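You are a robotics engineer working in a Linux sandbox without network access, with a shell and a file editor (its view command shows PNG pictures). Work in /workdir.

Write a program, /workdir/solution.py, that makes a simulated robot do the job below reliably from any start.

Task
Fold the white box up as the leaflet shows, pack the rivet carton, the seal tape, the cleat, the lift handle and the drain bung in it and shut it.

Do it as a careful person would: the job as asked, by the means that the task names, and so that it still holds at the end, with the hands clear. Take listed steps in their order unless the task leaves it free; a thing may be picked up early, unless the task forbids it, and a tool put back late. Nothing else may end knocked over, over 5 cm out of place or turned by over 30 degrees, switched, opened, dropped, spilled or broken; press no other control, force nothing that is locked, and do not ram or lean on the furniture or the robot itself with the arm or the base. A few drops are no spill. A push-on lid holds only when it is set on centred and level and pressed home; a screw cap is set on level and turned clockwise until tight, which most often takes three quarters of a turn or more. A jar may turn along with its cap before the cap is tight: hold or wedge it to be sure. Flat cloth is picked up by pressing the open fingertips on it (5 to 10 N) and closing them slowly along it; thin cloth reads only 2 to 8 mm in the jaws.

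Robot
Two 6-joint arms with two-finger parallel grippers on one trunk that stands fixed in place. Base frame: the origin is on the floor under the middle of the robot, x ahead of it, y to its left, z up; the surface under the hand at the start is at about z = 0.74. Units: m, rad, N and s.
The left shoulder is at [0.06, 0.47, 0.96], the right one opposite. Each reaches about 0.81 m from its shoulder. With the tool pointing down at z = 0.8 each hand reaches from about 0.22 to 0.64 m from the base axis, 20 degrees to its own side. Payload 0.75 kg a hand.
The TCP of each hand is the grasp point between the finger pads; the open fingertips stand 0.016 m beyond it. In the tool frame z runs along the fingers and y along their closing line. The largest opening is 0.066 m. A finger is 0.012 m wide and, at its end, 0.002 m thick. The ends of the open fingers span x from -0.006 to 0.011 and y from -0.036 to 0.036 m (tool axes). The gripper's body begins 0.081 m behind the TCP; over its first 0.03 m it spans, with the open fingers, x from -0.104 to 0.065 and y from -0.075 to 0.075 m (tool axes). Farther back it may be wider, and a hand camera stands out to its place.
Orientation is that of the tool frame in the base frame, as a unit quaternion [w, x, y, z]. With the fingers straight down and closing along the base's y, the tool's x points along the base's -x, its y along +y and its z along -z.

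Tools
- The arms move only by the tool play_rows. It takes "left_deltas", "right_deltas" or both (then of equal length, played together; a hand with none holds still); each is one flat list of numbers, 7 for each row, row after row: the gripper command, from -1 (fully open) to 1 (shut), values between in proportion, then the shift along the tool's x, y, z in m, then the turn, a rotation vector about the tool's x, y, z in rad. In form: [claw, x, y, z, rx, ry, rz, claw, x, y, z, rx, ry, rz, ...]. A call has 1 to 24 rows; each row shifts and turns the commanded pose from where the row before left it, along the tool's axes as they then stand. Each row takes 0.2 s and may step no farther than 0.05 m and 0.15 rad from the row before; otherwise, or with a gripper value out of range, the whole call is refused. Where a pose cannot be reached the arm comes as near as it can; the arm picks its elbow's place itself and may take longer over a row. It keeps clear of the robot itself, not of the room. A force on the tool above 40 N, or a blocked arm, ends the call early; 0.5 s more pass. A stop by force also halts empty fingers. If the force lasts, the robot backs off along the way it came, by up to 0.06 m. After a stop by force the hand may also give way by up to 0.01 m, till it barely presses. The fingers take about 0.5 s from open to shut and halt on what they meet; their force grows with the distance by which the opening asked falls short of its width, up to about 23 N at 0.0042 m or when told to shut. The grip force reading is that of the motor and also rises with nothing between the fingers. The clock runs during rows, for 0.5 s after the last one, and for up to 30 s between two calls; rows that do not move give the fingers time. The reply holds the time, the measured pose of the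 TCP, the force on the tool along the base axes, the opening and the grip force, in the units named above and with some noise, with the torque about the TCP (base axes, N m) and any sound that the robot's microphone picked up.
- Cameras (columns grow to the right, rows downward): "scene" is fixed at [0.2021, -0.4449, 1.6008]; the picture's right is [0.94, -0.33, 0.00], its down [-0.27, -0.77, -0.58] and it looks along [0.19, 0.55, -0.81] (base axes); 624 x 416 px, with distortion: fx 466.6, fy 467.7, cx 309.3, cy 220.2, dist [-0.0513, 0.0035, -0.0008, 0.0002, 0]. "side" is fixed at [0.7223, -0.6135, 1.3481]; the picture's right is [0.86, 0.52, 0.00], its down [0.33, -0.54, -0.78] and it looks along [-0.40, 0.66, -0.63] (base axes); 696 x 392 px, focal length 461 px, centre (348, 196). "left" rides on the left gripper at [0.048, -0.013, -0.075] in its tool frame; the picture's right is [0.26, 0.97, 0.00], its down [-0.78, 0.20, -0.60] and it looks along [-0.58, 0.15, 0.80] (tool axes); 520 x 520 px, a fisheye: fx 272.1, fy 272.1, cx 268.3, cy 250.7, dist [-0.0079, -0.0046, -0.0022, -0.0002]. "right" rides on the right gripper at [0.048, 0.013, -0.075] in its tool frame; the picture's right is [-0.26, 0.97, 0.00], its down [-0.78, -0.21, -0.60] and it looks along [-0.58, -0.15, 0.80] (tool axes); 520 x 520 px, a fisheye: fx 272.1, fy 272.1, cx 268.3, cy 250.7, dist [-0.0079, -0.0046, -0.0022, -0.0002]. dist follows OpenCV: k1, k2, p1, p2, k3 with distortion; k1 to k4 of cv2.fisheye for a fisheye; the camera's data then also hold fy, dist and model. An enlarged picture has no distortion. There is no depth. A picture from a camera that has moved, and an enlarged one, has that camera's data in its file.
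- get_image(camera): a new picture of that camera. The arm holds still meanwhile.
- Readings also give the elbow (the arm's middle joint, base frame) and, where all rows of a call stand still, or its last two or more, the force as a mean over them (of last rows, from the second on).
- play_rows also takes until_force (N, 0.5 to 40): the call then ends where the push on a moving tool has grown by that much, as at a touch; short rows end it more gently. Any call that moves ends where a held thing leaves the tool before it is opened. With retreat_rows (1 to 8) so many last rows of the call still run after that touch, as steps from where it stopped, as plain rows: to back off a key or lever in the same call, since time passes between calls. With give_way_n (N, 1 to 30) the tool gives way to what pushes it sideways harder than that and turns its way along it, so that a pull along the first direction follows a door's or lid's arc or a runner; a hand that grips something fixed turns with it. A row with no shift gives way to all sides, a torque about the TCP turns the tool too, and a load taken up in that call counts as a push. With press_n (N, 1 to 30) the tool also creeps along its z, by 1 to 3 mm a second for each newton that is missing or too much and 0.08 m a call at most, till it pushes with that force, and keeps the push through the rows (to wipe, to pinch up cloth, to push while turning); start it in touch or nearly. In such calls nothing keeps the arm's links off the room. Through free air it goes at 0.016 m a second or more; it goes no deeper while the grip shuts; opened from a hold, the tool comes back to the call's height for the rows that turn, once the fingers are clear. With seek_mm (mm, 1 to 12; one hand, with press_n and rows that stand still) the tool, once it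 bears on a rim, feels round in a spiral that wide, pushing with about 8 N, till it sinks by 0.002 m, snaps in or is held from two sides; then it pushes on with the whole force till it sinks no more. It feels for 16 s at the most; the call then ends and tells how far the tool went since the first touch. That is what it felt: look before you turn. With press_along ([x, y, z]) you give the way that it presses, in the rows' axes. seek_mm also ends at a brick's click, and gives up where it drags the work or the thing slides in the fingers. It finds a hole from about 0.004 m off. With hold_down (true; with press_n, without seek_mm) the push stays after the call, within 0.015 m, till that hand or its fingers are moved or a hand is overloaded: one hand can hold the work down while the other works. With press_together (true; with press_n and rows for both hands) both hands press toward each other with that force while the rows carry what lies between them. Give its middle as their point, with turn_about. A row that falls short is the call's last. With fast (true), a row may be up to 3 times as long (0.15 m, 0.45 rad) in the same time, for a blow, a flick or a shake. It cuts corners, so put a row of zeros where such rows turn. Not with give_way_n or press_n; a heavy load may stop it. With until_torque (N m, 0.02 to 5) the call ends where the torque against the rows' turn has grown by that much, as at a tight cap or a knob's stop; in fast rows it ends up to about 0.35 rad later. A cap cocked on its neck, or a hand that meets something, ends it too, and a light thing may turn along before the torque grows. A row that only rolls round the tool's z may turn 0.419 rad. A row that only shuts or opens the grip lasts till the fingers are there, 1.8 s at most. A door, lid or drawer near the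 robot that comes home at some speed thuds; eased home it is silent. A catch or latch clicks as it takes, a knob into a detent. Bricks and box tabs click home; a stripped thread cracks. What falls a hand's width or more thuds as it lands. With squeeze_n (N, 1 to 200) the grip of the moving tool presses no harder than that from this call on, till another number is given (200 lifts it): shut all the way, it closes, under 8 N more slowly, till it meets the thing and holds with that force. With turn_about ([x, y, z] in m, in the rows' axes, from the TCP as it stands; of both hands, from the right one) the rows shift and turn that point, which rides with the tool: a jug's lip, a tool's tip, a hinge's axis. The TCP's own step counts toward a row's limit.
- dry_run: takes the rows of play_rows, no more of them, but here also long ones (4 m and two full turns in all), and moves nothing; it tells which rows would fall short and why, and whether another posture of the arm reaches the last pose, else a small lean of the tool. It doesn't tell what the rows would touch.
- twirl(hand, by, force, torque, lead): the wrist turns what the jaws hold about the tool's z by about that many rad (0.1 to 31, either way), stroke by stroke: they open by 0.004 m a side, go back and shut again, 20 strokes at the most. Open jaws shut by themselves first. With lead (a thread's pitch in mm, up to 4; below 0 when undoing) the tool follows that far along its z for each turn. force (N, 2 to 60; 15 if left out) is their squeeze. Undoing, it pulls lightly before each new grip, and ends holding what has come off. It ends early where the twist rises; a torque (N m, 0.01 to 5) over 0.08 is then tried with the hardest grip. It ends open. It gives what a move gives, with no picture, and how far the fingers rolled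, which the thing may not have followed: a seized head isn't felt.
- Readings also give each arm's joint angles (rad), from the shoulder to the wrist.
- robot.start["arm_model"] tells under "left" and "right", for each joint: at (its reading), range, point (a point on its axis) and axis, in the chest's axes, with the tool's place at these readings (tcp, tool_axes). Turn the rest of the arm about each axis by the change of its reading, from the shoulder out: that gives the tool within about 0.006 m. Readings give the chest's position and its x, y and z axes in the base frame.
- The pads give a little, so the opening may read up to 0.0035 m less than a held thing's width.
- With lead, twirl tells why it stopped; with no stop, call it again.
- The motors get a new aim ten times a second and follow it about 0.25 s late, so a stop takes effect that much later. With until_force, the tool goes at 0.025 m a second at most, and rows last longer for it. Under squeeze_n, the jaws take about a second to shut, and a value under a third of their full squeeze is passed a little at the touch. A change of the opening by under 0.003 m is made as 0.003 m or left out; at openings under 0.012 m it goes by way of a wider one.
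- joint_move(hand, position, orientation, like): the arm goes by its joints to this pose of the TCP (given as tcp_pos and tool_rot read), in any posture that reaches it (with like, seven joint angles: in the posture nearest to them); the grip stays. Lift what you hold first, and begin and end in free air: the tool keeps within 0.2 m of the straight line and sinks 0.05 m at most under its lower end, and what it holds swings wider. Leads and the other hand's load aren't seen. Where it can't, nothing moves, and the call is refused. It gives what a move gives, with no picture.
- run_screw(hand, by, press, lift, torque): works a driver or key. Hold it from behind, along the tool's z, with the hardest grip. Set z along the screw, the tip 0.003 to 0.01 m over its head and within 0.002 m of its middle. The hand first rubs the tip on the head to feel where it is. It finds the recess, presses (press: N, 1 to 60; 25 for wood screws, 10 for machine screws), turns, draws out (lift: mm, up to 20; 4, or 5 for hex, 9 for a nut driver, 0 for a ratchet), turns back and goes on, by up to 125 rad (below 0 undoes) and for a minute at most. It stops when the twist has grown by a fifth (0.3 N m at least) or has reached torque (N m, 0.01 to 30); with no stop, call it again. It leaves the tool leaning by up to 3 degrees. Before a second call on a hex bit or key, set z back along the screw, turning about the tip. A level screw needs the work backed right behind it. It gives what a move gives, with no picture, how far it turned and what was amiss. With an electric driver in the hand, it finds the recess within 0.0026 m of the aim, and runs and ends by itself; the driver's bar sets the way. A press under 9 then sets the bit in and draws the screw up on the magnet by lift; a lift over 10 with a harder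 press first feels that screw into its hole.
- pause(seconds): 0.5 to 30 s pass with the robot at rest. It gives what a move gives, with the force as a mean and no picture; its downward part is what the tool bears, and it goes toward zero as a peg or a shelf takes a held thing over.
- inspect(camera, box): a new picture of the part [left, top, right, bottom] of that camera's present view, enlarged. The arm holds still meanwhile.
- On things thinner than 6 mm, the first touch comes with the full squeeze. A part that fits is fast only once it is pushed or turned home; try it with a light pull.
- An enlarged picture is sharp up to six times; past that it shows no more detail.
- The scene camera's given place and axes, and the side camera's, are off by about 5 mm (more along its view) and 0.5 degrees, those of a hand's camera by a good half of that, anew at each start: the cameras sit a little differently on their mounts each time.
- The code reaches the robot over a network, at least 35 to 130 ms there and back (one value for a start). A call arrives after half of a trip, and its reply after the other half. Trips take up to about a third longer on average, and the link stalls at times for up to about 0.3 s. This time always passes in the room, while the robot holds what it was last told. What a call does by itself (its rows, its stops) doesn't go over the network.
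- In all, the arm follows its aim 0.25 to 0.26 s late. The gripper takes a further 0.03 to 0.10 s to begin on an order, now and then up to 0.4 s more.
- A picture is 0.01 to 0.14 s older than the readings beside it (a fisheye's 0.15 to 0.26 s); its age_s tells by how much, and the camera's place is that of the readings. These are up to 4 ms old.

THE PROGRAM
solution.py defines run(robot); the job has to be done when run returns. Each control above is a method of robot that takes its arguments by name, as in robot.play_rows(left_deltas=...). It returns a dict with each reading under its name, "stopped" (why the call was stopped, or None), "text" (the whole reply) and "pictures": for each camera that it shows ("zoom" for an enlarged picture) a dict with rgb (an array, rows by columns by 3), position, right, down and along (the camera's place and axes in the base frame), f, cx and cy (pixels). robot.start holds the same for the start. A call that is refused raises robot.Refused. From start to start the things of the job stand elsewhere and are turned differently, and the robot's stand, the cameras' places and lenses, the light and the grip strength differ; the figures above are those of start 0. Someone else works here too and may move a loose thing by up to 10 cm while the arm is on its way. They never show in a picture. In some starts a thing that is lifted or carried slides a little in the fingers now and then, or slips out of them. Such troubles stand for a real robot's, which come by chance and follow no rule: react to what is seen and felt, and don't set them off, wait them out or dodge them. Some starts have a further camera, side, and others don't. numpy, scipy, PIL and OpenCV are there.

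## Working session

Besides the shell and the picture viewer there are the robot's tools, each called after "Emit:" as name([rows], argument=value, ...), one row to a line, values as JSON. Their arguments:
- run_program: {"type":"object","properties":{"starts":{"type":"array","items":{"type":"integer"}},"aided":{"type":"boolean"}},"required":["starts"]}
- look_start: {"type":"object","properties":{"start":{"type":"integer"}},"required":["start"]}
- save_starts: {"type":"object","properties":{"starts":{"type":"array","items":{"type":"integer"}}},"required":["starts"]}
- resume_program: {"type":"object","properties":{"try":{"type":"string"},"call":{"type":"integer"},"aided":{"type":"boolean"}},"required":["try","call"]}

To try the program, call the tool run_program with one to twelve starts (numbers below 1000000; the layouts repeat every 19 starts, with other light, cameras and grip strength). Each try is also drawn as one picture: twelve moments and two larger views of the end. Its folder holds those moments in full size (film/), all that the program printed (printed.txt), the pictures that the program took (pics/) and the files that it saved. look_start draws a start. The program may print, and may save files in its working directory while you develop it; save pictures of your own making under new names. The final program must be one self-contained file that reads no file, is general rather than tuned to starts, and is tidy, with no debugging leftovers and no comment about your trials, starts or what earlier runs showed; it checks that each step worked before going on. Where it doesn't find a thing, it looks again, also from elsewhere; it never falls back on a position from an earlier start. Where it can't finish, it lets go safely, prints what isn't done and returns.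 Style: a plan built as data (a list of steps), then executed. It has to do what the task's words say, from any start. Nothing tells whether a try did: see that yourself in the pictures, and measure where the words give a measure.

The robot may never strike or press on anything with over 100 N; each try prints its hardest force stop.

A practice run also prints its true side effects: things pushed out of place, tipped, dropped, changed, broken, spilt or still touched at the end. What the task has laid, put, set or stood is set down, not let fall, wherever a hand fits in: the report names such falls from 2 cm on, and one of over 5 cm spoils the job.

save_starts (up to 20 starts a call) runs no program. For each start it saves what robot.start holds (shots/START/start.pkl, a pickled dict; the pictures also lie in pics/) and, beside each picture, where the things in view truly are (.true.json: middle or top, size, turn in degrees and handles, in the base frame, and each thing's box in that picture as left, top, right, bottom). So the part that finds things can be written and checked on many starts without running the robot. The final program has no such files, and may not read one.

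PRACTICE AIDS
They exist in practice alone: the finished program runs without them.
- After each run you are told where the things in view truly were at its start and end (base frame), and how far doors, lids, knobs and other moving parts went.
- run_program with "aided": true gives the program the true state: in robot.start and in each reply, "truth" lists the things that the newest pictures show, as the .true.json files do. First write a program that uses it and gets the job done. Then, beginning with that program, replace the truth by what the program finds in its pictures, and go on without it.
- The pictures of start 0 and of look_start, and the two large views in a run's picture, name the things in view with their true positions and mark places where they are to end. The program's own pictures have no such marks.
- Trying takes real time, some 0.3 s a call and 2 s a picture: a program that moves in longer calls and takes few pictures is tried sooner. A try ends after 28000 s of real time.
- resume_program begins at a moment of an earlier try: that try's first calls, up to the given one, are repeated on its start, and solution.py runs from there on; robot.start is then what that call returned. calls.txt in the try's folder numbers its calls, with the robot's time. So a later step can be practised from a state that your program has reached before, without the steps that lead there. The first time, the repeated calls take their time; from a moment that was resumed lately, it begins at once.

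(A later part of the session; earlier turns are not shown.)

```bash
cd /workdir; bash dev/t.sh 100; for d in runs/100_*; do echo $d $(grep -c "== snap" $d/out.txt) $(grep "seen" $d/out.txt | tail -1) $(grep fingers $d/out.txt | tail -1); done
cp -r dev /tmp/dev_ctx13b; cat dev/moved.py
```

```text
# 100_start275 655 take the hands away t=1074.8
?? call 350 (-7, 'right deck', 3) roll_front>pinch_front>let_go
# 100_start286 490 take the hands away t=844.9
# 100_start287 574 take the hands away t=997.3
TROUBLE 391 crease the near wing - the wing does not stay square ['crease_wing']
# 100_start290 577 take the hands away t=1013.4
# 100_start292 548 take the hands away t=963.5
?? call 134 (-7, 'the other arm', 0) fold_side>raise_side
TROUBLE 357 crease the near wing - the wing does not stay square ['crease_wing']
# 100_start293 506 take the hands away t=895.9
?? call 14 (-20, 'left joints', 21) survey>tour
?? call 16 (-16, 'left joints', 0) survey>tour
# 100_start295 579 take the hands away t=1030.5
!! call 524 ['stopped in row 4 (right hand): the held thing left the tool; the commanded pose is now the measured one'] stopped in row 4 (ri
# 100_start298 552 take the hands away t=1010.0
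!! call 261 ['stopped in row 3 (right hand): the held thing left the tool; the commanded pose is now the measured one'] stopped in row 3 (ri
!! call 264 ['stopped in row 1 (right hand): the held thing left the tool; the commanded pose is now the measured one'] stopped in row 1 (ri
TROUBLE 267 roll the inner wall over - the double wall did not shut ['roll_front', 'pinch_front']
# 100_start301 587 take the hands away t=1014.9
?? call 157 (-7, 'the other arm', 0) fold_side>raise_side
# 100_start302 492 take the hands away t=865.9
runs/100_start275 25 seen 654 105/178 back~88 lid~88 off[4 1]1 back=88 flap=85 lid=94(88) fingers 3.3 -0.7
runs/100_start286 25 seen 489 118/286 back~88 lid~90 off[-1 -1]-0 back=88 flap=85 inner=88(93) lid=95(90) fingers 0.4 -0.3
runs/100_start287 25 seen 573 107/190 back~88 lid~90 off[2 0]-0 back=88 flap=86 lid=93 fingers 0.4 -0.4
runs/100_start290 25 seen 576 131/280 back~88 lid~86 off[ 2 -2]-0 back=88 flap=86 lid=93(86) fingers 0.7 -0.2
runs/100_start292 25 seen 547 168/317 back~84 lid~94 off[1 2]-1 back=88 flap=86 lid=94 fingers 1.1 0.2
runs/100_start293 25 seen 505 130/234 back~88 lid~88 off[3 6]-0 back=88 flap=86 inner=87(93) lid=94(88) top=92(87) fingers 0.6 -0.3
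runs/100_start295 25 seen 578 176/262 back~92 lid~86 off[-4 5]-0 back=88(92) lid=93(86) fingers 0.0 0.3
runs/100_start298 25 seen 551 143/287 back~92 lid~88 off[0 1]0 back=88(92) flap=86 lid=94(88) fingers 0.8 0.1
runs/100_start301 25 seen 586 122/302 back~92 lid~86 off[-4 -2]-0 back=88(92) inner=88(93) lid=95(86) fingers -0.1 -1.1
runs/100_start302 25 seen 491 156/349 back~88 lid~88 off[-2 1]0 back=88 flap=86 inner=88(93) lid=93(88) fingers -0.1 -0.2
import pickle,glob,numpy as np,re
for d in sorted(glob.glob('runs/094*')+glob.glob('runs/088*')+glob.glob('runs/079*')):
    L=pickle.load(open(d+'/log.pkl','rb')); last={}; out=[]
    snaps=[(int(a),b) for a,b in re.findall(r'== snap (\d+) (.*) t=',open(d+'/out.txt').read())]
    for e in L:
        for t in e.get('truth') or []:
            if not t['name'].startswith(('white','lamp','cube')) and 'centre' in t:
                c=np.array(t['centre'])
                step=next(b for a,b in snaps if a>=e['n'])
                if t['name'] in last and np.linalg.norm(c-last[t['name']][1])>0.004 and c[2]<0.7515+0.01*(t['name'] not in 'rivet carton seal tape cleat lift handle drain bung'): out.append(f"{t['name']} {last[t['name']][0]}-{e['n']} ({step[:22]}) {(last[t['name']][1][:2]*1000).astype(int)}>{(c[:2]*1000).astype(int)}")
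                last[t['name']]=e['n'],c
    if out: print(d[5:],'; '.join(out)[:200])
```

View /workdir/runs/100_start290/film.png

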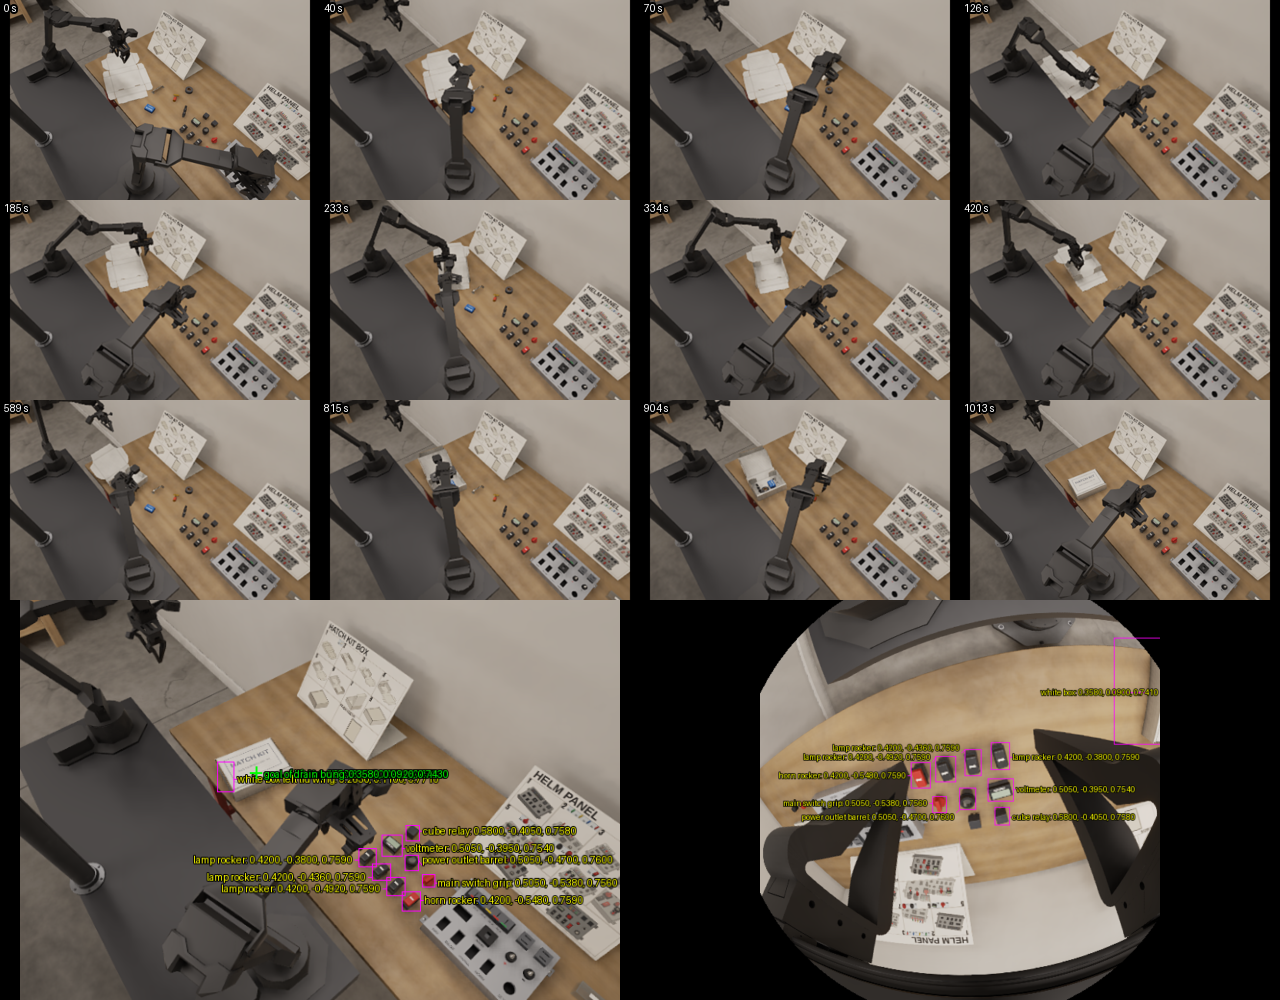

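```bash
cd /workdir && cat > dev/inside.py <<'E'
import pickle,glob,sys,numpy as np
N=('rivet carton','seal tape','cleat','lift handle','drain bung')
for d in sorted(sum((glob.glob(f'runs/{a}*') for a in sys.argv[1:]),[])):
    L=pickle.load(open(d+'/log.pkl','rb')); last={}
    for e in L:
        T={t['name']:t for t in e.get('truth') or []}
        if 'white box' in T:
            b=T['white box']; a=np.radians(b['yaw']); R=np.array([[np.cos(a),-np.sin(a),0],[np.sin(a),np.cos(a),0],[0,0,1]])
            for n in N:
                if n in T: last[n]=(e['n'],((np.array(T[n]['centre'])-b['centre'])@R*1000).round().astype(int).tolist(),T[n].get('tilt'))
    print(d[5:],*[f"{n[:4]}{last[n][1]}{'' if not last[n][2] else ' tilt '+str(last[n][2])}" for n in N])
E
python3 dev/inside.py 099 100; W=170 bash dev/p.sh 100_start295 515 | head -24;  W=170 bash dev/p.sh 100_start298 250 | head -40
```

```text
099_start266 rive[30, 0, 12] seal[-24, -27, 11] clea[-63, -3, 11] lift[68, 3, 12] drai[-18, 30, 12] tilt 10
099_start269 rive[31, 9, 12] seal[-21, -24, 11] clea[-66, 4, 11] lift[68, 0, 12] drai[-21, 29, 12] tilt 11
099_start270 rive[28, 6, 12] seal[-27, -26, 11] clea[-64, 2, 11] lift[67, -2, 12] drai[-17, 30, 12] tilt 11
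099_start272 rive[27, -1, 12] seal[-20, -23, 11] clea[-64, -1, 11] lift[67, 0, 12] drai[-18, 32, 12] tilt 10
099_start275 rive[30, -2, 12] seal[-19, -24, 11] clea[-63, -4, 11] lift[69, 5, 12] drai[-22, 31, 12] tilt 169
099_start277 rive[30, -3, 12] seal[-19, -22, 11] clea[-64, -1, 11] lift[70, 4, 12] drai[-22, 33, 12] tilt 10
099_start278 rive[30, -2, 12] seal[-25, -24, 11] clea[-66, 0, 11] lift[70, -2, 12] drai[-21, 28, 12] tilt 11
099_start280 rive[29, 5, 12] seal[-25, -23, 11] clea[-64, 5, 11] lift[65, -1, 12] drai[-22, 30, 12] tilt 11
099_start281 rive[31, -5, 12] seal[-18, -27, 11] clea[-64, -2, 11] lift[67, 1, 12] drai[-19, 25, 12] tilt 11
099_start284 rive[30, -3, 12] seal[-19, -25, 11] clea[-64, -1, 11] lift[67, 5, 12] drai[-20, 28, 12] tilt 2
100_start275 rive[31, 9, 12] seal[-18, -25, 11] clea[-66, -6, 11] lift[67, 5, 12] drai[-26, 29, 12] tilt 11
100_start286 rive[25, -2, 12] seal[-28, -24, 11] clea[-67, 1, 11] lift[66, -5, 12] drai[-22, 29, 12] tilt 8
100_start287 rive[28, 1, 12] seal[-22, -26, 11] clea[-66, -3, 11] lift[65, 0, 12] drai[-27, 28, 12] tilt 11
100_start290 rive[28, 0, 12] seal[-29, -27, 11] clea[-61, 4, 11] lift[67, 2, 12] drai[-22, 27, 12] tilt 10
100_start292 rive[30, -2, 12] seal[-18, -23, 11] clea[-65, -4, 11] lift[66, -2, 12] drai[-19, 30, 12] tilt 12
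100_start293 rive[30, -2, 12] seal[-18, -25, 11] clea[-65, -3, 11] lift[66, -2, 12] drai[-22, 28, 12] tilt 11
100_start295 rive[32, 3, 12] seal[-20, -25, 11] clea[-66, -3, 11] lift[67, -1, 12] drai[-20, 31, 12] tilt 11
100_start298 rive[31, 6, 12] seal[-19, -22, 11] clea[-65, -1, 11] lift[66, 1, 12] drai[-22, 30, 12] tilt 11
100_start301 rive[30, -4, 12] seal[-22, -22, 11] clea[-63, -2, 11] lift[68, -4, 12] drai[-23, 31, 12] tilt 11
100_start302 rive[30, -5, 12] seal[-24, -25, 11] clea[-62, 1, 11] lift[66, -2, 12] drai[-22, 29, 12] tilt 10
== 515 pack the lift handle
plan right (180, 8, 0) True
thing 519 drain bung 0.88 off[-2 4]0 tilt 11
522 take | r [54.9 -230.5 1.2] e[-1.3 -1.5 -2.6] F[-1.5 0.4 2.5] g37.8
523 shut | r [56.3 -230.4 0.9] e[0.2 -1.4 -2.8] F[-0.5 -0.2 1.8] g18.6
!! call 524 LEFT r4
524 drop | r [57.7 -227. 87. ] e[1.6 2. -1.8] F[0.8 0.4 0.9] g0.0
thing 527 drain bung 0.93 off[-2 4]-1 tilt 14
plan right (180, 8, 0) True
thing 529 drain bung 0.92 off[-2 3]0 tilt 14
533 take | r [59. -221.4 4.1] e[-1.4 3.1 0.3] F[0.6 0.2 1.1] g38.1
534 shut | r [59.1 -222.8 3.6] e[-1.4 1.7 -0.2] F[0.8 -0.1 2.5] g18.6
seen 540 324/462 off[-3 2]0 fbe=86(90) nbe=86(90)
544 drop | r [-20.5 19.9 6.9] e[0.5 -3. 0.2] F[-3.7 -6.3 2.3] g18.6
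== 545 pack the drain bung
seen 552 371/690 back~38 off[-2 3]0
555 lid 60 | l [3.7 1.6 95.9] e[3.7 2.2 -1.1] F[-2.3 4.8 2.1] g50.0 | r [-3.1 -80.9 40.3] e[-3.1 -0.9 0.3] F[-3.5 -5. 2.3] g0.0
pic 556 off[-2 2]0 back=90 lid=59
560 ready 61 | l [3.5 0.7 96. ] e[3.5 1.3 -1. ] F[-3.9 5.2 1.5] g50.0 | r [1.5 -80. 111.9] e[1.5 -0. 0.1] F[-0.6 0.1 1.8] g0.0
pic 561 off[-2 2]0
562 tuck | l [2.5 0.4 95.9] e[2.5 1. -1.1] F[-2.4 3.7 1.8] g50.0 | r [1. -63.4 92.2] e[1. -2.3 -0.5] F[-3.2 -5.4 3.1] g0.0
pic 563 off[-1 2]0 back=87 flap=93 lid=64
564 entry | l [2.7 -5.4 82.4] e[2.7 1.8 -1.4] F[-2.9 3.7 3.1] g50.0 | r [2.1 -65.5 66.5] e[2.1 -2.5 -2.5] F[-0.5 -3. 2.6] g0.0
pic 565 off[-1 2]0 back=86 flap=96 lid=76
seen 253 537/745 off[2 -1]0
257 rolled | r [-2.3 -66. 10.4] e[-2.3 3.9 -1.7] F[0.9 3.4 -3.4] g36.5
pic 258 off[2 -1]0 ffe=90 front=88 inner=52 near=90 nfe=90 top=96
!! call 261 LEFT r3
!! call 264 LEFT r1
264 tilted | r [-2. -71.6 16.4] e[1. 2. 3.5] F[-1.3 -1.1 0.8] g33.9
pic 265 off[2 -6]-1 inner=57
266 shut | r [-1.5 -72.5 16.6] e[1.5 1.1 3.7] F[0. -0. 9.4] g26.6
pic 267 off[2 -5]-1 inner=75 top=86
TROUBLE 267 roll the inner wall over - the double wall did not shut ['roll_front', 'pinch_front']
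pic 268 off[2 -5]-1
seen 278 945/1423 front~52 top~57 inner~37 off[1 1]0 ffe=86 front=52 inner=36 top=57
seen 287 425/558 off[2 -1]0 nfe=86
291 rolled | r [-1.9 -64.5 18.1] e[-1.9 3. 5.2] F[0.1 -0.2 3.2] g31.7
pic 292 off[2 -1]0 ffe=90 front=88 inner=57 nfe=90 top=87
296 tilted | r [-2.5 -73.4 15.2] e[0.5 0.2 2.3] F[-1.7 -8.2 3.3] g35.2
pic 297 off[1 -8]0 inner=62 top=93
298 shut | r [-1.3 -71.1 18.2] e[1.7 2.5 5.3] F[-1. -5.4 4.3] g11.5
pic 299 off[2 3]0 tilt 1 inner=110 top=70
!! call 304 ['heard: click, click'] None
?? call 305 (-3, 'right deck', 3) roll_front>pinch_front>let_go
seen 308 464/682 front~90 off[2 1]0 ffe=90(85) front=90 inner=99 top=80
== 308 roll the inner wall over
312 ridge | l [-2.5 -68.4 52.1] e[-2.5 5.1 -1.3] F[-0.1 -0.8 21.4] g39.4
pic 313 off[2 1]0 inner=89 top=90
== 315 press the tabs home
place -11 > 6 [325. 100. -5.] ['13 right deck@1', '14 right deck@0']
seen 323 583/946 off[2 0]0 fbe=85(90) inner=89(93) nbe=86(90)
seen 328 396/640 off[2 1]0 inner=89(93) nbe=86(90)
seen 336 509/788 back~-0 off[1 -1]1 tilt 21
seen 346 509/754 back~40 off[2 -1]0
== 346 lift the lid off the table
seen 351 347/548 back~40 off[0 -2]-0
seen 360 403/643 back~41 fw~73 off[1 -2]0 fw=74
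== 360 fold the far wing
seen 364 445/717 back~41 off[3 -1]0
367 far wing | l [55.5 190.5 97.7] e[-0.4 0.8 -0.2] F[2.3 -0. 0.9] g14.4
pic 368 off[2 -1]0 fw=163
seen 373 445/686 back~38 fw~92 off[3 -1]0 fw=94
== 373 crease the far wing
```

```bash
cd /workdir && sed -n 1,395p dev/vision.py; sed -n '/^def locate/,$p' dev/vision.py
```

```text
# ---------------------------------------------------------------- the box and how it is seen
TABLE, BOARD = 0.74, 0.003
UP = np.array([0.0, 0.0, 1.0])


def box_panels():
    """Each panel: parent, a point of its crease, the way out from it, outline (mm), cut edges."""
    def both(half):
        return half + [(-u, v) for u, v in half[::-1]]

    tabs = [(99.2, -132.5), (95.8, -179.7), (73.5, -179.7), (71.5, -182.7), (40.5, -182.7), (38.5, -179.7)]
    out = {
        "base": (None, (0, 0), (1, 0), both([(101.5, -76.5), (101.5, 76.5)]), []),
        "front": ("base", (0, -76.5), (0, -1), both([(103, -76.5), (103, -125.6)]), [0, 2]),
        "top": ("front", (0, -125.6), (0, -1), both([(99.2, -125.6), (99.2, -132.5)]), [0, 2]),
        "inner": ("top", (0, -132.5), (0, -1), both(tabs), range(11)),
        "back": ("base", (0, 76.5), (0, 1), both([(101.8, 76.5), (101.8, 125.6)]), [0, 2]),
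        "lid": ("back", (0, 125.6), (0, 1), both([(96.5, 125.6), (96.5, 268.5)]), []),
        "flap": ("lid", (0, 268.5), (0, 1), both([(92.7, 268.5), (81, 310)]), [0, 1, 2]),
    }
    for s, name in ((-1, "near"), (1, "far")):
        def at(points):
            return [(s * u, v) for u, v in points]
        out[name] = ("base", (s * 101.5, 0), (s, 0), at([(101.5, -74), (151, -74), (151, 74), (101.5, 74)]), [1])
        out[name + " front ear"] = (name, (s * 127, -73), (0, -1), at(
            [(105.2, -73), (105.2, -133.5), (139, -133.5), (149.2, -113.5), (149.2, -73)]), range(4))
        out[name + " back ear"] = (name, (s * 127, 73), (0, 1), at(
            [(105, 73), (105, 129.6), (139, 129.6), (149.2, 109.6), (149.2, 73)]), range(4))
        out[name + " wing"] = ("lid", (s * 96.5, 197), (s, 0), at(
            [(96.5, 132), (104.5, 133.5), (113.5, 138.5), (122, 148.5), (130, 160), (138.5, 177), (138.5, 246.5),
             (96.5, 263)]), range(7))
    return out


PANELS = box_panels()
NAMES = list(PANELS)
INDEX = {name: k for k, name in enumerate(NAMES)}
OUTLINES = [np.array(PANELS[name][3], float) / 1000 for name in NAMES]


def cut_edges(step=0.004):
    """Points along the cut edges of the flat blank: panel, place, outward normal."""
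    rows = []
    slots = [np.array([(37.7, -72.7), (37.7, -68), (74.5, -68), (74.5, -72.7)]) * [s, 1] / 1000 for s in (-1, 1)]
    shapes = [(k, OUTLINES[k], PANELS[name][4], 1) for k, name in enumerate(NAMES)]
    for k, poly, cuts, out in shapes + [(0, slot, [1, 3], -1) for slot in slots]:
        nxt = np.roll(poly, -1, 0)
        turn = out * np.sign(np.sum(poly[:, 0] * nxt[:, 1] - poly[:, 1] * nxt[:, 0]))
        for e in cuts:
            d = nxt[e] - poly[e]
            count = int(np.linalg.norm(d) / step)
            rows += [[k, *(poly[e] + d * (j + 0.5) / count), 0, *(turn * unit([d[1], -d[0]])), 0] for j in range(count)]
    rows = np.array(rows)
    return rows[:, 0].astype(int), rows[:, 1:4], rows[:, 4:7]


def carried_by():
    """[i, k] tells whether the crease of panel k moves panel i."""
    m = np.eye(len(NAMES), dtype=bool)
    for k, name in enumerate(NAMES[1:], 1):
        m[k] |= m[INDEX[PANELS[name][0]]]
    return m


EDGE_PANEL, EDGE_AT, EDGE_OUT = cut_edges()
CARRIED = carried_by()


def in_polygon(p, poly):
    a, b = poly[None], np.roll(poly, -1, 0)[None]
    x, y = p[:, :1], p[:, 1:2]
    span = b[..., 1] - a[..., 1]
    cross = a[..., 0] + (y - a[..., 1]) * (b[..., 0] - a[..., 0]) / np.where(span == 0, 1e-12, span)
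    return (((a[..., 1] > y) != (b[..., 1] > y)) & (x < cross)).sum(1) % 2 == 1


class Box:
    """The place of the box's floor (under its middle) and the angle of every crease."""

    def __init__(self, x, y, yaw):
        self.t = pose([x, y, TABLE], rz(yaw))
        self.angles, self.locked = np.zeros(len(NAMES)), {}

    def copy(self, angles=()):
        other = Box(0, 0, 0)
        other.t, other.angles, other.locked = self.t.copy(), self.angles.copy(), self.locked
        for name in angles:
            other[name] = angles[name]
        return other

    def put(self, x, y, yaw):
        other = self.copy()
        other.t = Box(x, y, yaw).t
        return other

    def lock(self):
        """From now on the tray is rigid."""
        self.locked = {name: 90 for name in NAMES if name.endswith(("front", "far", "ear"))} | {"top": 87, "inner": 93}
        self.angles = self.copy(self.locked).angles

    @property
    def lid_angles(self):
        return [self[name] for name in ("back", "lid", "flap")]

    @property
    def yaw(self):
        return np.arctan2(self.t[1, 0], self.t[0, 0])

    def __getitem__(self, name):
        return np.degrees(self.angles[INDEX[name]])

    def __setitem__(self, name, degrees):
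        self.angles[INDEX[name]] = np.radians(degrees)

    def frames(self):
        """For each panel: its transform from the flat blank, a point of its crease, the crease's axis."""
        ts, points, axes = [self.t @ pose(UP * BOARD / 2, np.eye(3))], [self.t[:3, 3]], [UP]
        for k, name in enumerate(NAMES[1:], 1):
            parent, at, out = PANELS[name][:3]
            p, a, t = np.array([*at, 0]) / 1000, np.array([out[1], -out[0], 0.0]), ts[INDEX[parent]]
            r = rotm(a * self.angles[k])
            ts.append(t @ pose(p - r @ p, r))
            points.append(t[:3, :3] @ p + t[:3, 3])
            axes.append(t[:3, :3] @ a)
        return np.array(ts), np.array(points), np.array(axes)

    def seen_edges(self, eye, pick=slice(None)):
        """Points on the cut edges, their outward normals, the normals of their panels and whether the eye sees them."""
        ts, panel = self.frames()[0], EDGE_PANEL[pick]
        r = ts[panel, :3, :3]
        p, free = np.einsum("nij,nj->ni", r, EDGE_AT[pick]) + ts[panel, :3, 3], np.ones(len(panel), bool)
        for k, t in enumerate(ts):
            a, e = (p - t[:3, 3]) @ t[:3, :3], (eye - t[:3, 3]) @ t[:3, :3]
            i = np.flatnonzero((a[:, 2] * e[2] < 0) & (panel != k) & free)
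            if len(i):
                hit = a[i] + (e - a[i]) * (a[i, 2] / (a[i, 2] - e[2]))[:, None]
                free[i[in_polygon(hit, OUTLINES[k])]] = False
        return p, np.einsum("nij,nj->ni", r, EDGE_OUT[pick]), r[:, :, 2], free


class View(Camera):
    """A picture made ready for finding the rims of white board."""

    def __init__(self, pic, name, q=None):
        super().__init__(pic)
        self.name, self.q, self.given = name, q, self.t.copy()
        rgb = cv2.GaussianBlur(self.rgb.astype(np.float32), (0, 0), 0.8)
        self.white = np.percentile(rgb[..., 0], 95)
        self.blue = rgb[..., 2] / self.white
        smooth = cv2.GaussianBlur(rgb, (0, 0), 1.2)
        self.pale = (smooth[..., 2] + 1) / (smooth[..., 0] + 1)
        self.dark = smooth[..., 0] < 0.45 * self.white
        bulk = cv2.morphologyEx((self.dark & (self.pale > 0.7)).astype(np.uint8), cv2.MORPH_OPEN, np.ones((7, 7)))
        self.hidden = cv2.dilate(bulk, np.ones((9, 9))).astype(np.float32)

    def to_rim(self):
        """For each of twelve directions: how far each pixel is from a step that way from white to brown."""
        gx, gy = (cv2.Sobel(-self.pale, cv2.CV_32F, k, 1 - k) for k in (1, 0))
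        steps = (cv2.Canny(np.int16(gx * 1000), np.int16(gy * 1000), 110, 220, L2gradient=True) > 0) & (self.hidden == 0)
        way = np.arctan2(gy, gx)
        return np.array([cv2.distanceTransform(np.uint8(~(steps & (np.cos(way - k * np.pi / 6) > 0.9))), cv2.DIST_L2, 3)
                         for k in range(12)])

    def to_line(self):
        """How far each pixel is from a thin dark line."""
        dip = cv2.morphologyEx(self.blue, cv2.MORPH_BLACKHAT, np.ones((11, 11)))
        return cv2.distanceTransform(np.uint8((dip < 0.07) | (self.hidden > 0)), cv2.DIST_L2, 3)

    def bare(self):
        """How deep each pixel lies in the bare, brown table."""
        brown = self.pale < 0.72 * np.percentile(self.pale[~self.dark], 95)
        return cv2.distanceTransform(np.uint8(brown & (self.hidden == 0)), cv2.DIST_L2, 3)

    def pixels(self, p, length):
        """How many pixels a length spans at these points."""
        return 1.5 + length * self.f[0] / np.linalg.norm(p - self.t[:3, 3], axis=-1)

    def stray(self, p, slack):
        """How clearly (0 to 1) the table shows where these points of board should be."""
        return np.clip(sample(self.bare, self.project(p), 0.0) / self.pixels(p, slack) - 0.5, 0, 1)

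    def support(self, p, n, slack):
        """How well (0 to 1) rim points with pixel normals n lie on such steps, when they may be off by slack (m)."""
        u = np.round(self.project(p)).astype(int)
        inside = np.clip(u, 0, np.array(self.pale.shape[::-1]) - 1)
        way = np.round(np.arctan2(n[:, 1], n[:, 0]) * 6 / np.pi).astype(int) % 12
        return np.maximum(1 - self.to_rim[way, inside[..., 1], inside[..., 0]] / self.pixels(p, slack), 0) * (u == inside).all(-1)

    def rims(self, box, pick=slice(None)):
        """The rims of the faces turned to the camera: points, pixels, outward pixel normals, whether in sight."""
        p, out, face, free = box.seen_edges(self.t[:3, 3], pick)
        slant = self.facing(p, face)
        p = p + face * (np.sign(slant) * BOARD / 2)[:, None]
        u = self.project(p)
        t = self.project(p + 1e-4 * np.cross(face, out)) - u
        n = np.column_stack([t[:, 1], -t[:, 0]]) / np.maximum(np.linalg.norm(t, axis=1), 1e-9)[:, None]
        n *= np.sign(((self.project(p + 1e-4 * out) - u) * n).sum(1))[:, None]
        return p, u, n, free & (np.abs(slant) > 0.1)

    def facing(self, p, normal):
        """The cosines between normals and the way to the camera; zero where the picture does not show the point."""
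        ray = self.t[:3, 3] - p
        shown = (ray @ self.t[:3, 2] < -0.02) & (sample(self.hidden, self.project(p), 1.0) < 0.01)
        return shown * (ray * normal).sum(1) / np.linalg.norm(ray, axis=1)

    def evidence(self, box, pick):
        """How much speaks for these edges: steps from white to brown at the rims, dark lines where a cut faces the camera."""
        p, out, _, free = box.seen_edges(self.t[:3, 3], pick)
        rim, _, n, shown = self.rims(box, pick)
        steps = shown * self.support(rim, n, 0.003) - 1.5 * self.stray(p, 0.004)
        lines = np.maximum(1 - sample(self.to_line, self.project(p)) / self.pixels(p, 0.002), 0) - 0.3
        return steps[(out[:, 2] > -0.7) | (p[:, 2] > TABLE + 0.012)].sum() + lines[free & (self.facing(p, out) > 0.4)].sum()


def nudged(t, x):
    return pose(t[:3, 3] + x[:3], rotm(x[3:]) @ t[:3, :3])


def difference(a, b):
    return np.r_[a[:3, 3] - b[:3, 3], rotv(a[:3, :3] @ b[:3, :3].T)]


def refine(box, views, reaches, place, creases, slack):
    """Fit the box's place, its creases and the cameras to the rims seen; the last three are how far each may be off."""
    n = 6 + len(NAMES)
    sigma = np.maximum(np.r_[place, creases, np.tile(slack, len(views))], 1e-7)
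    x, before, cams = np.zeros(len(sigma)), box.copy(), [v.t.copy() for v in views]
    for reach in reaches:
        _, points, axes = box.frames()
        found = []
        for j, v in enumerate(views):
            p, u, nrm, free = v.rims(box)
            v.sought, v.matched = free, np.zeros(len(p), bool)
            if not free.any():
                continue
            i = np.flatnonzero(free)
            off, depth = find_steps(v.blue, u[i], nrm[i], reach, v.hidden)
            i, off = i[depth > 0.06], off[depth > 0.06]
            v.matched[i] = np.abs(off) < 1.3
            p, u, nrm = p[i], u[i], nrm[i]
            g = np.column_stack([((v.project(p + 1e-5 * e) - u) * nrm).sum(1) / 1e-5 for e in np.eye(3)])
            jac = np.zeros((len(i), len(x)))
            jac[:, :3], jac[:, 3:6] = g, np.cross(p - box.t[:3, 3], g)
            jac[:, 6:n] = (np.cross(axes[None], p[:, None] - points[None]) * g[:, None]).sum(2) * CARRIED[EDGE_PANEL[i]]
            jac[:, n + 6 * j:n + 6 * j + 6] = -np.hstack([g, np.cross(p - v.t[:3, 3], g)])
            found.append((jac * sigma, off, np.hypot(0.7, 0.0007 * np.linalg.norm(g, axis=1))))
        if not found:
            return np.zeros((len(x), len(x)))
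        jac, off, noise = (np.concatenate(a) for a in zip(*found))
        dx = np.zeros(len(x))
        for scale in (0.7, 0.4, 0.25, 0.25):
            w = noise ** -2.0 / (1 + ((off - jac @ dx) / (scale * reach + 0.3)) ** 2) ** 2
            info = jac.T * w @ jac
            dx = np.linalg.solve(info + np.eye(len(x)), jac.T * w @ off - x / sigma)
        x += dx * sigma
        box.t, box.angles = nudged(before.t, x[:6]), before.angles + x[6:n]
        for j, v in enumerate(views):
            v.t = nudged(cams[j], x[n + 6 * j:n + 6 * j + 6])
    return info / np.outer(sigma, sigma)


def seek_place(box, views, shift, turn, pick=slice(None)):
    """Move the box on the table, by up to shift and turn, to where its rims are best seen."""
    cell = max(shift / 14, 0.003)
    offsets = table_grid((0, 0), round(shift / cell) * cell, cell, 0).reshape(-1, 1, 3)
    rims, centre, best = [v.rims(box, pick) for v in views], box.t[:3, 3], (-1, None)
    for a in np.linspace(-turn, turn, 1 + 2 * int(turn * 0.15 / cell + 0.5)):
        score = sum(v.support((p[free][::2] - centre) @ rz(a).T + centre + offsets, n[free][::2], 1.5 * cell).sum(1)
                    for v, (p, _, n, free) in zip(views, rims))
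        score = (score + 1) * (1 - 0.1 * (offsets[:, 0] ** 2).sum(1) / shift ** 2 - 0.1 * (a / turn) ** 2)
        best = max(best, (score.max(), np.r_[offsets[score.argmax(), 0], 0, 0, a]), key=first)
    box.t = nudged(box.t, best[1])


def seek_crease(box, views, name, low, high):
    """Set a crease to the angle at which the rims that it carries are best seen."""
    pick, prior = np.flatnonzero(CARRIED[EDGE_PANEL, INDEX[name]]), box[name]

    def score(angle):
        return sum(v.evidence(box.copy({name: angle}), pick) for v in views) - 4 * min(abs(angle - prior) / 30, 1)

    box[name] = max(np.arange(low, high + 1, 2.0), key=score)


def seek_lid(box, views):
    """Set the back wall and the lid together; the lid's folded edges count too, where they border on bare table."""
    pick, corners = np.flatnonzero(CARRIED[EDGE_PANEL, INDEX["back"]]), OUTLINES[INDEX["lid"]]
    ring = np.linspace(corners, np.roll(corners, -1, 0), 20).reshape(-1, 2)
    rings = [np.c_[ring + k * (ring - corners.mean(0)), np.zeros(len(ring))] for k in (0, 0.26)]

    def tried(angles):
        return box.copy({"back": angles[0], "lid": np.clip(angles[1] - angles[0], 0, 94)})

    def score(angles):
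        t = tried(angles).frames()[0][INDEX["lid"]]
        rim, beyond = (p @ t[:3, :3].T + t[:3, 3] for p in rings)
        seen = sum(v.evidence(tried(angles), pick) + np.sum(v.stray(beyond, 0.002) - 3 * v.stray(rim, 0.004)) for v in views)
        return seen - min(abs(angles[1] - box["back"] - box["lid"]), 15)

    most = box["back"] + box["lid"] + 30  # it may have sprung open, but it never shuts by itself
    best = max(((back, back + lid) for back in range(24, 89, 8) for lid in range(0, 97, 4) if back + lid < most), key=score)
    box.angles = tried(max(best + np.array(list(itertools.product((-4, 0, 4), (-2, 0, 2)))), key=score)).angles


def table_grid(centre, half, cell, z):
    s = np.arange(-half, half + cell / 2, cell)
    x, y = np.meshgrid(centre[0] + s, centre[1] + s)
    return np.stack([x, y, np.full_like(x, z)], -1)


def find_blank(views, centre, half, yaws, cell=0.005):
    """The place at which the flat blank best explains the pale patch on the table, and how well."""
    grid = table_grid(centre, half + 0.35, cell, TABLE + BOARD)
    votes = 0
    for v in views:
        px = v.project(grid)
        ahead = (grid - v.t[:3, 3]) @ v.t[:3, 2] > 0.03
        lit = (sample((~v.dark).astype(np.float32), px) > 0.99) & ahead
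        if lit.sum() > 200:
            pale = sample(v.pale, px)
            wood, board = np.percentile(pale[lit], [8, 92])
            votes = votes + lit * np.clip((pale - (wood + board) / 2) / 0.06, -1, 1)
    votes = np.clip(votes + np.zeros(grid.shape[:2]), -1, 1).astype(np.float32)
    k, best = int(round(0.35 / cell)), (-1, None)
    for yaw in yaws:
        mask = np.zeros((2 * k + 1, 2 * k + 1), np.uint8)
        for poly in OUTLINES:
            cv2.fillPoly(mask, [np.round((poly @ rz(yaw)[:2, :2].T / cell + k) * 16).astype(np.int32)], 1, shift=4)
        disc = cv2.getStructuringElement(cv2.MORPH_ELLIPSE, (9, 9))
        wide, core = cv2.dilate(mask, disc).astype(np.float32), cv2.erode(mask, disc).astype(np.float32)
        shape = 2 * mask - wide - 0.8 * core
        _, score, _, (i, j) = cv2.minMaxLoc(cv2.matchTemplate(votes, shape / np.abs(shape).sum(), cv2.TM_CCORR))
        if score > best[0]:
            best = score, Box(*grid[j + k, i + k, :2], yaw)
    return best


def sight_blank(view, box):
    """Where a camera stands relative to the flat blank, and how sharply that is known; None if it is not seen well."""
    _, rough = find_blank([view], box.t[:2, 3], 0.05, box.yaw + np.radians(np.arange(-8, 9, 2)))
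    still = np.zeros(len(NAMES))
    info = refine(rough, [view], (14, 10, 8, 6, 4, 3, 2, 2), np.zeros(6), still, [0.02] * 3 + [0.06] * 3)[-6:, -6:]
    if view.matched.sum() < 130 or view.matched.sum() < 0.6 * view.sought.sum():
        return None
    cov = np.linalg.inv(info + np.eye(6)) + np.diag([0.0003] * 3 + [0.0012] * 3) ** 2
    return inv(rough.t) @ view.t, np.linalg.cholesky(np.linalg.inv(cov)).T


def finger_outline():
    """Points and tangents along the outline of the open fingers as the hand's camera sees them (tool frame)."""
    a, da = np.array([7.67, 36.0, 15.46]), np.array([0.213, 0.402, -1])
    b, db = np.array([-1.75, 33.0, 15.56]), np.array([-0.351, 0.095, -1])
    end = np.array([9.42, 0, -0.1])
    rows = [(a + t * da, da) for t in range(2, 30, 2)] + [(b + t * db, -db) for t in range(2, 60, 3)]
    rows = np.array(rows + [(b + t * end, unit(end)) for t in np.linspace(0.2, 0.8, 6)])
    return np.vstack([rows[:, 0], rows[:, 0] * [1, -1, 1]]) / 1000, np.vstack([rows[:, 1], rows[:, 1] * [-1, 1, -1]])


def find_mount(views, nominal):
    """The camera's place on the hand, from the outline of the open fingers in its pictures."""
    cam, (p, along) = views[0], finger_outline()
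    img = cv2.GaussianBlur(np.log(np.mean([v.rgb.mean(2) for v in views], 0).astype(np.float32) + 20), (0, 0), 0.8)

    def pixels(x, points):
        t = nudged(nominal, x)
        return cam.lens((points - t[:3, 3]) @ t[:3, :3])

    def outline(x):
        u = pixels(x, p)
        t = pixels(x, p + 1e-4 * along) - u
        return u, np.column_stack([-t[:, 1], t[:, 0]]) / np.linalg.norm(t, axis=1)[:, None]

    def contrast(x):
        u, n = outline(x)
        return (sample(img, u - 3 * n) - sample(img, u + 3 * n)).sum()

    steps = np.arange(-0.009, 0.0091, 0.001)
    x = max((np.r_[nominal[:3, :3] @ [a, b, c], 0, 0, 0] for a in steps for b in steps for c in (-0.003, 0, 0.003)),
            key=contrast)
    sigma = np.array([0.0025] * 3 + [0.0045] * 3)
    for reach in (6, 4, 3, 2, 2):
        u, n = outline(x)
        off, depth = find_steps(img, u, n, reach)
        w = (depth > 0.1) / (1 + (4 * off / reach) ** 2) / 0.3 ** 2
        jac = np.column_stack([((pixels(x + 1e-5 * e, p) - u) * n).sum(1) / 1e-5 for e in np.eye(6)])
        x = x + np.linalg.solve(jac.T * w @ jac + np.diag(sigma ** -2), jac.T * w @ off - x / sigma ** 2)
    return nudged(nominal, x)


class Calibration:
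def locate(box, views, shift, loose):
    """Fit the box to pictures; it may be off by shift (m), and the creases in loose anywhere in their ranges."""
    firm = np.flatnonzero(~CARRIED[EDGE_PANEL][:, [INDEX[name] for name in loose]].any(1))
    seek_place(box, views, shift, min(7 * shift, 0.6), firm)
    if shift > 0.04:
        seek_place(box, views, 0.02, 0.14, firm)
    settled = list(box.locked)
    if "lid" in loose:
        seek_lid(box, views)
        settled += ["back", "lid"]
    for name, (low, high) in loose.items():
        if name not in settled:
            seek_crease(box, views, name, low, high)
    creases = np.radians([0] + [0 if name in settled else 5 if name in loose else 2 for name in NAMES[1:]])
    refine(box, views, (7, 5, 4, 3, 2, 2), [0.004, 0.004, 0, 0, 0, 0.025], creases, [0.0005] * 3 + [0.002] * 3)
    return sum(v.matched.astype(int) for v in views), sum(v.sought.astype(int) for v in views)
```

```bash
cd /workdir && cat dev/things.py
```

```text
# ---------------------------------------------------------------- the things to pack and how they are seen
SEEN = 0.3


def ramp(x, zero, one):
    return np.clip((x - zero) / (one - zero), 0, 1).astype(np.float32)


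def colours(view):
    """How much (0 to 1) each pixel is of each colour, judged against the table's wood."""
    r, g, b = np.log(cv2.GaussianBlur(view.rgb.astype(np.float32), (0, 0), 0.9) + 4).transpose(2, 0, 1)
    brown = (r - g > -0.08) & (r - g < 0.6) & (g - b > 0.12) & (g - b < 0.9) & (g > 3.8)
    if brown.sum() < 500:
        brown = g > 0
    brown &= r - b > np.percentile((r - b)[brown], 85) - 0.25
    red, blue, light = (c - np.median(c[brown]) for c in (r - g, b - g, g))
    cool, weight = blue - red, (brown & (np.abs(blue - red) < 0.2)).astype(np.float32)
    cool -= cv2.GaussianBlur(cool * weight, (0, 0), 16) / (cv2.GaussianBlur(weight, (0, 0), 16) + 0.05)
    return {"wood": ramp(np.abs(cool), 0.2, 0.1) * ramp(np.abs(red), 0.2, 0.12) * ramp(light, -1.1, -0.9),
            "blue": cv2.morphologyEx(ramp(cool, 0.75, 1.0) * ramp(light, -1.4, -1.0), cv2.MORPH_CLOSE, np.ones((13, 13))),
            "brass": cv2.morphologyEx(ramp(blue, -0.15, -0.45) * ramp(red, 0.45, 0.3), cv2.MORPH_CLOSE, np.ones((7, 7))),
            "red": ramp(red, 0.25, 0.5), "cool": ramp(cool, 0.2, 0.45), "core": ramp(cool, 0.3, 0.15) * ramp(red, 0.45, 0.3),
            "steel": ramp(cool, 0.04, 0.2) * ramp(cool, 0.9, 0.7) * ramp(light, -0.8, -0.45),
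            "grey": ramp(cool, 0.06, 0.22) * ramp(cool, 1.1, 0.9) * ramp(light, 0.1, -0.1),
            "dark": ramp(light - 0.8 * np.minimum(cool, 0.5), -0.45, -0.75) * ramp(cool, 1.1, 0.9) * ramp(cool, 0, 0.15)}


def clear_of_hand(view):
    """The pixels of a hand camera's picture that neither the open fingers nor the lens's rim cover."""
    mask, mount = np.zeros(view.rgb.shape[:2], np.uint8), view.mount
    cv2.circle(mask, view.c.astype(int), int(0.95 * view.f[0]), 1, -1)
    mask[int(view.c[1] + 0.7 * view.f[1]):] = 0
    for s in (-1, 1):
        corners = view.lens(((FINGER + [0, OPEN / 2, 0]) * [1, s, 1] - mount[:3, 3]) @ mount[:3, :3])
        cv2.fillConvexPoly(mask, cv2.convexHull(corners.astype(np.int32)), 0)
    return cv2.erode(mask, np.ones((9, 9))).astype(np.float32)


class Overhead:
    """Pictures from the hands, merged as if taken from straight above."""

    def __init__(self, views):
        self.views = [(v, colours(v), clear_of_hand(v)) for v in views]

    def share(self, colour, grid, unseen=0.0):
        """How much of that colour lies at each point; near and steep views count most."""
        seen, total = 0.02 * unseen, 0.02
        for view, shades, clear in self.views:
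            ray, px = view.t[:3, 3] - grid, view.project(grid)
            weight = (sample(clear, px) * ray[..., 2] ** 4 / (ray ** 2).sum(-1) ** 3).astype(np.float32)
            seen, total = seen + weight * sample(shades[colour], px), total + weight
        return seen / total


class Thing:
    """A thing to pack. In mm: its size; its parts (colour, height, then x, length and width, or for a round thing
    radius, thickness and side); its grip (x, height, width); its place in the box. Then how hard (N) it may be held."""

    def __init__(self, name, size, parts, grip, slot, squeeze):
        self.name, self.parts, self.squeeze, self.t, self.fell = name, parts, squeeze, None, False
        self.size, self.grip, self.slot = (np.array(a) / 1000 for a in (size, grip, slot))

    @property
    def round(self):
        return self.size[0] == self.size[1]

    @property
    def sure(self):
        """How well it must be seen from close by: much else on the table is grey, and what fell may lie on its side."""
        return SEEN if self.parts[0][0] in ("blue", "red") else 0.42 if self.fell else 0.5

    def width(self, turn):
        return self.size[0] if turn % 180 == 90 else self.grip[2]

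    def grips(self):
        """The ways (turn, lean, skew) to take it, the plainest first. A long thing swings into line in skew jaws."""
        long = self.size[0] > 0.06
        turns = range(0, 360, 15 if self.round else 180 if long else 90)
        ways = itertools.product(turns, range(-56, 57, 8), (-50, -25, 0, 25, 50) if long else [0])
        return sorted(ways, key=lambda way: abs(way[1]) + 2 * abs(way[2]) + 2000 * self.width(way[0]))

    def align(self, t):
        """Of the turns in which it looks the same, take the one nearest to t; tells whether it lies about there."""
        turns = np.radians(np.arange(0, 360, 1 if self.round else 360 if self.grip[0] else 180))
        self.t = max((self.t @ pose((0, 0, 0), rz(a)) for a in turns), key=lambda option: option[:3, 0] @ t[:3, 0])
        return np.linalg.norm(difference(self.t, t) * [1, 1, 1, 0, 0, 0.08]) < 0.01

    def masks(self, yaw, cell):
        """Weights on each of its parts, and on a band round them all."""
        x, y, _ = (table_grid((0, 0), round(0.064 / cell) * cell, cell, 0) @ rz(yaw) * 1000).transpose(2, 0, 1)
        if self.round:
            outs = [np.maximum(np.abs(np.hypot(x, y) - radius) - thick / 2, radius / 2 - x * way[0] - y * way[1])
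                    for _, _, radius, thick, way in self.parts]
        else:
            outs = [np.maximum(np.abs(x - at) - length / 2, np.abs(y) - width / 2) for _, _, at, length, width in self.parts]
        out = np.min(outs, 0)
        return [m / m.sum() for m in [ramp(o, 1, -1) for o in outs] + [ramp(out, 2, 6) * ramp(out, 14, 9)]]

    def seek(self, overhead, centre, half, cell, yaws):
        """How well (0 to 1) the thing is seen at its likeliest place near centre, and that place."""
        k = round(0.064 / cell)
        grid = table_grid(centre, round(half / cell + k) * cell, cell, TABLE)
        keys = [part[:2] for part in self.parts]
        layers = {key: overhead.share(key[0], grid + UP * key[1] / 1000) for key in set(keys)}
        table = np.maximum(*(overhead.share("wood", grid + UP * height) for height in (0.002, 0.018)))
        best = (-1, None)
        for yaw in yaws:
            *on, beside = (np.maximum(cv2.matchTemplate(layer, mask, cv2.TM_CCORR), 0)
                           for layer, mask in zip([*map(layers.get, keys), table], self.masks(yaw, cell)))
            _, score, _, (i, j) = cv2.minMaxLoc(np.prod(on, 0) ** (1 / len(on)) * beside ** 1.5)
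            if score > best[0]:
                best = score, grid[j + k, i + k], yaw
        return best

    def find(self, overhead, centre, half):
        _, p, yaw = self.seek(overhead, centre, half, 0.002, np.radians(np.arange(0, 360, 6)))
        score, p, yaw = self.seek(overhead, p, 0.006, 0.001, yaw + np.radians(np.arange(-8, 9)))
        return score, pose(p, rz(yaw))


THINGS = [
    ("rivet carton", (56, 38, 20), [("blue", 11, 0, 60, 41), ("cool", 11, -15, 30, 41), ("cool", 11, 15, 30, 41),
                                    ("cool", 1, 0, 54, 37), ("cool", 20, 0, 54, 37)], (0, 12, 38), (29, 0), 7),
    ("seal tape", (50, 50, 19), [(*part, way) for part in (("grey", 14, 19, 12), ("core", 19, 0, 18))
                                 for way in ((1, 0), (0, 1), (-1, 0), (0, -1))], (0, 12, 50), (-24, -23), 12),
    ("cleat", (86, 18, 19), [("dark", 14, x, 28, 12) for x in (-29, 0, 29)], (0, 15, 12), (-63, 0), 20),
    ("lift handle", (94, 22, 22), [("steel", 18, -18, 36, 7), ("steel", 18, 18, 36, 7),
                                   ("steel", 2, -40, 13, 21), ("steel", 2, 40, 13, 21)], (0, 18, 8), (67, 0), 20),
    ("drain bung", (54, 38, 20), [("red", 10, -14, 24, 20), ("brass", 9, 23, 7, 36), ("brass", 9, 10, 20, 5)],
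     (-10, 10, 20), (-21, 32), 15),
]
```

```bash
cd /workdir && cat dev/final.py && python3 dev/final.py && wc solution.py && cat dev/tail.py
```

```text
import re,subprocess
src=''.join(open(f'dev/{n}.py').read() for n in open('dev/parts.txt').read().split())
src=re.sub(r'^ *(show|peek|compare|note_thing|note_place|print)\(.*\n','',src,flags=re.M)+open('dev/tail.py').read()
compile(src,'s','exec'); open('solution.py','w').write(src)
import ast,builtins
tree=ast.parse(src); names={n.id for n in ast.walk(tree) if isinstance(n,ast.Name) and isinstance(n.ctx,ast.Load)}
attrs={n.attr for n in ast.walk(tree) if isinstance(n,ast.Attribute)}
defs={n.name for n in ast.walk(tree) if isinstance(n,(ast.FunctionDef,ast.ClassDef))}
stored={n.id for n in ast.walk(tree) if isinstance(n,ast.Name) and isinstance(n.ctx,ast.Store)}
args={n.arg for n in ast.walk(tree) if isinstance(n,ast.arg)}
imps={(a.asname or a.name) for n in ast.walk(tree) if isinstance(n,(ast.Import,ast.ImportFrom)) for a in n.names}
print('undefined',names-defs-stored-args-imps-set(dir(builtins))-{'error'})
print('unused',sorted(d for d in (defs|imps|stored|args)-names-attrs if not d.startswith('_') and d!='run'))
print(len(src.split('\n')),'lines; longest',max(map(len,src.split('\n'))))
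undefined set()
unused ['rays']
2155 lines; longest 133
  2154  13630 106760 solution.py
ATTEMPTS = 5


def carry_out(job, step, args, creases):
    """Do a step; after trouble stand back, see how the box lies and try again. Gives the last trouble, if it never worked."""
    trouble = None
    for attempt in range(ATTEMPTS):
        job.attempt = attempt
        try:
            if attempt:
                job.stand_back()
                if job.box:
                    job.find_box(creases)
            step(job, *args)
            return None
        except (Trouble, job.rig.robot.Refused, ValueError) as error:
            trouble = error
    return trouble


def run(robot):
    job = Job(robot)
    for k, (what, *how) in enumerate(PLAN):
        trouble = carry_out(job, *how)
        if trouble:
            with contextlib.suppress(Trouble, robot.Refused):
                job.stand_back()
            print(f"Could not {what}: {trouble}.")
            print("Not done:", "; ".join(entry[0] for entry in PLAN[k:]))
            return
        print("Done:", what + (f" (attempt {job.attempt + 1})" if job.attempt else ""))
```

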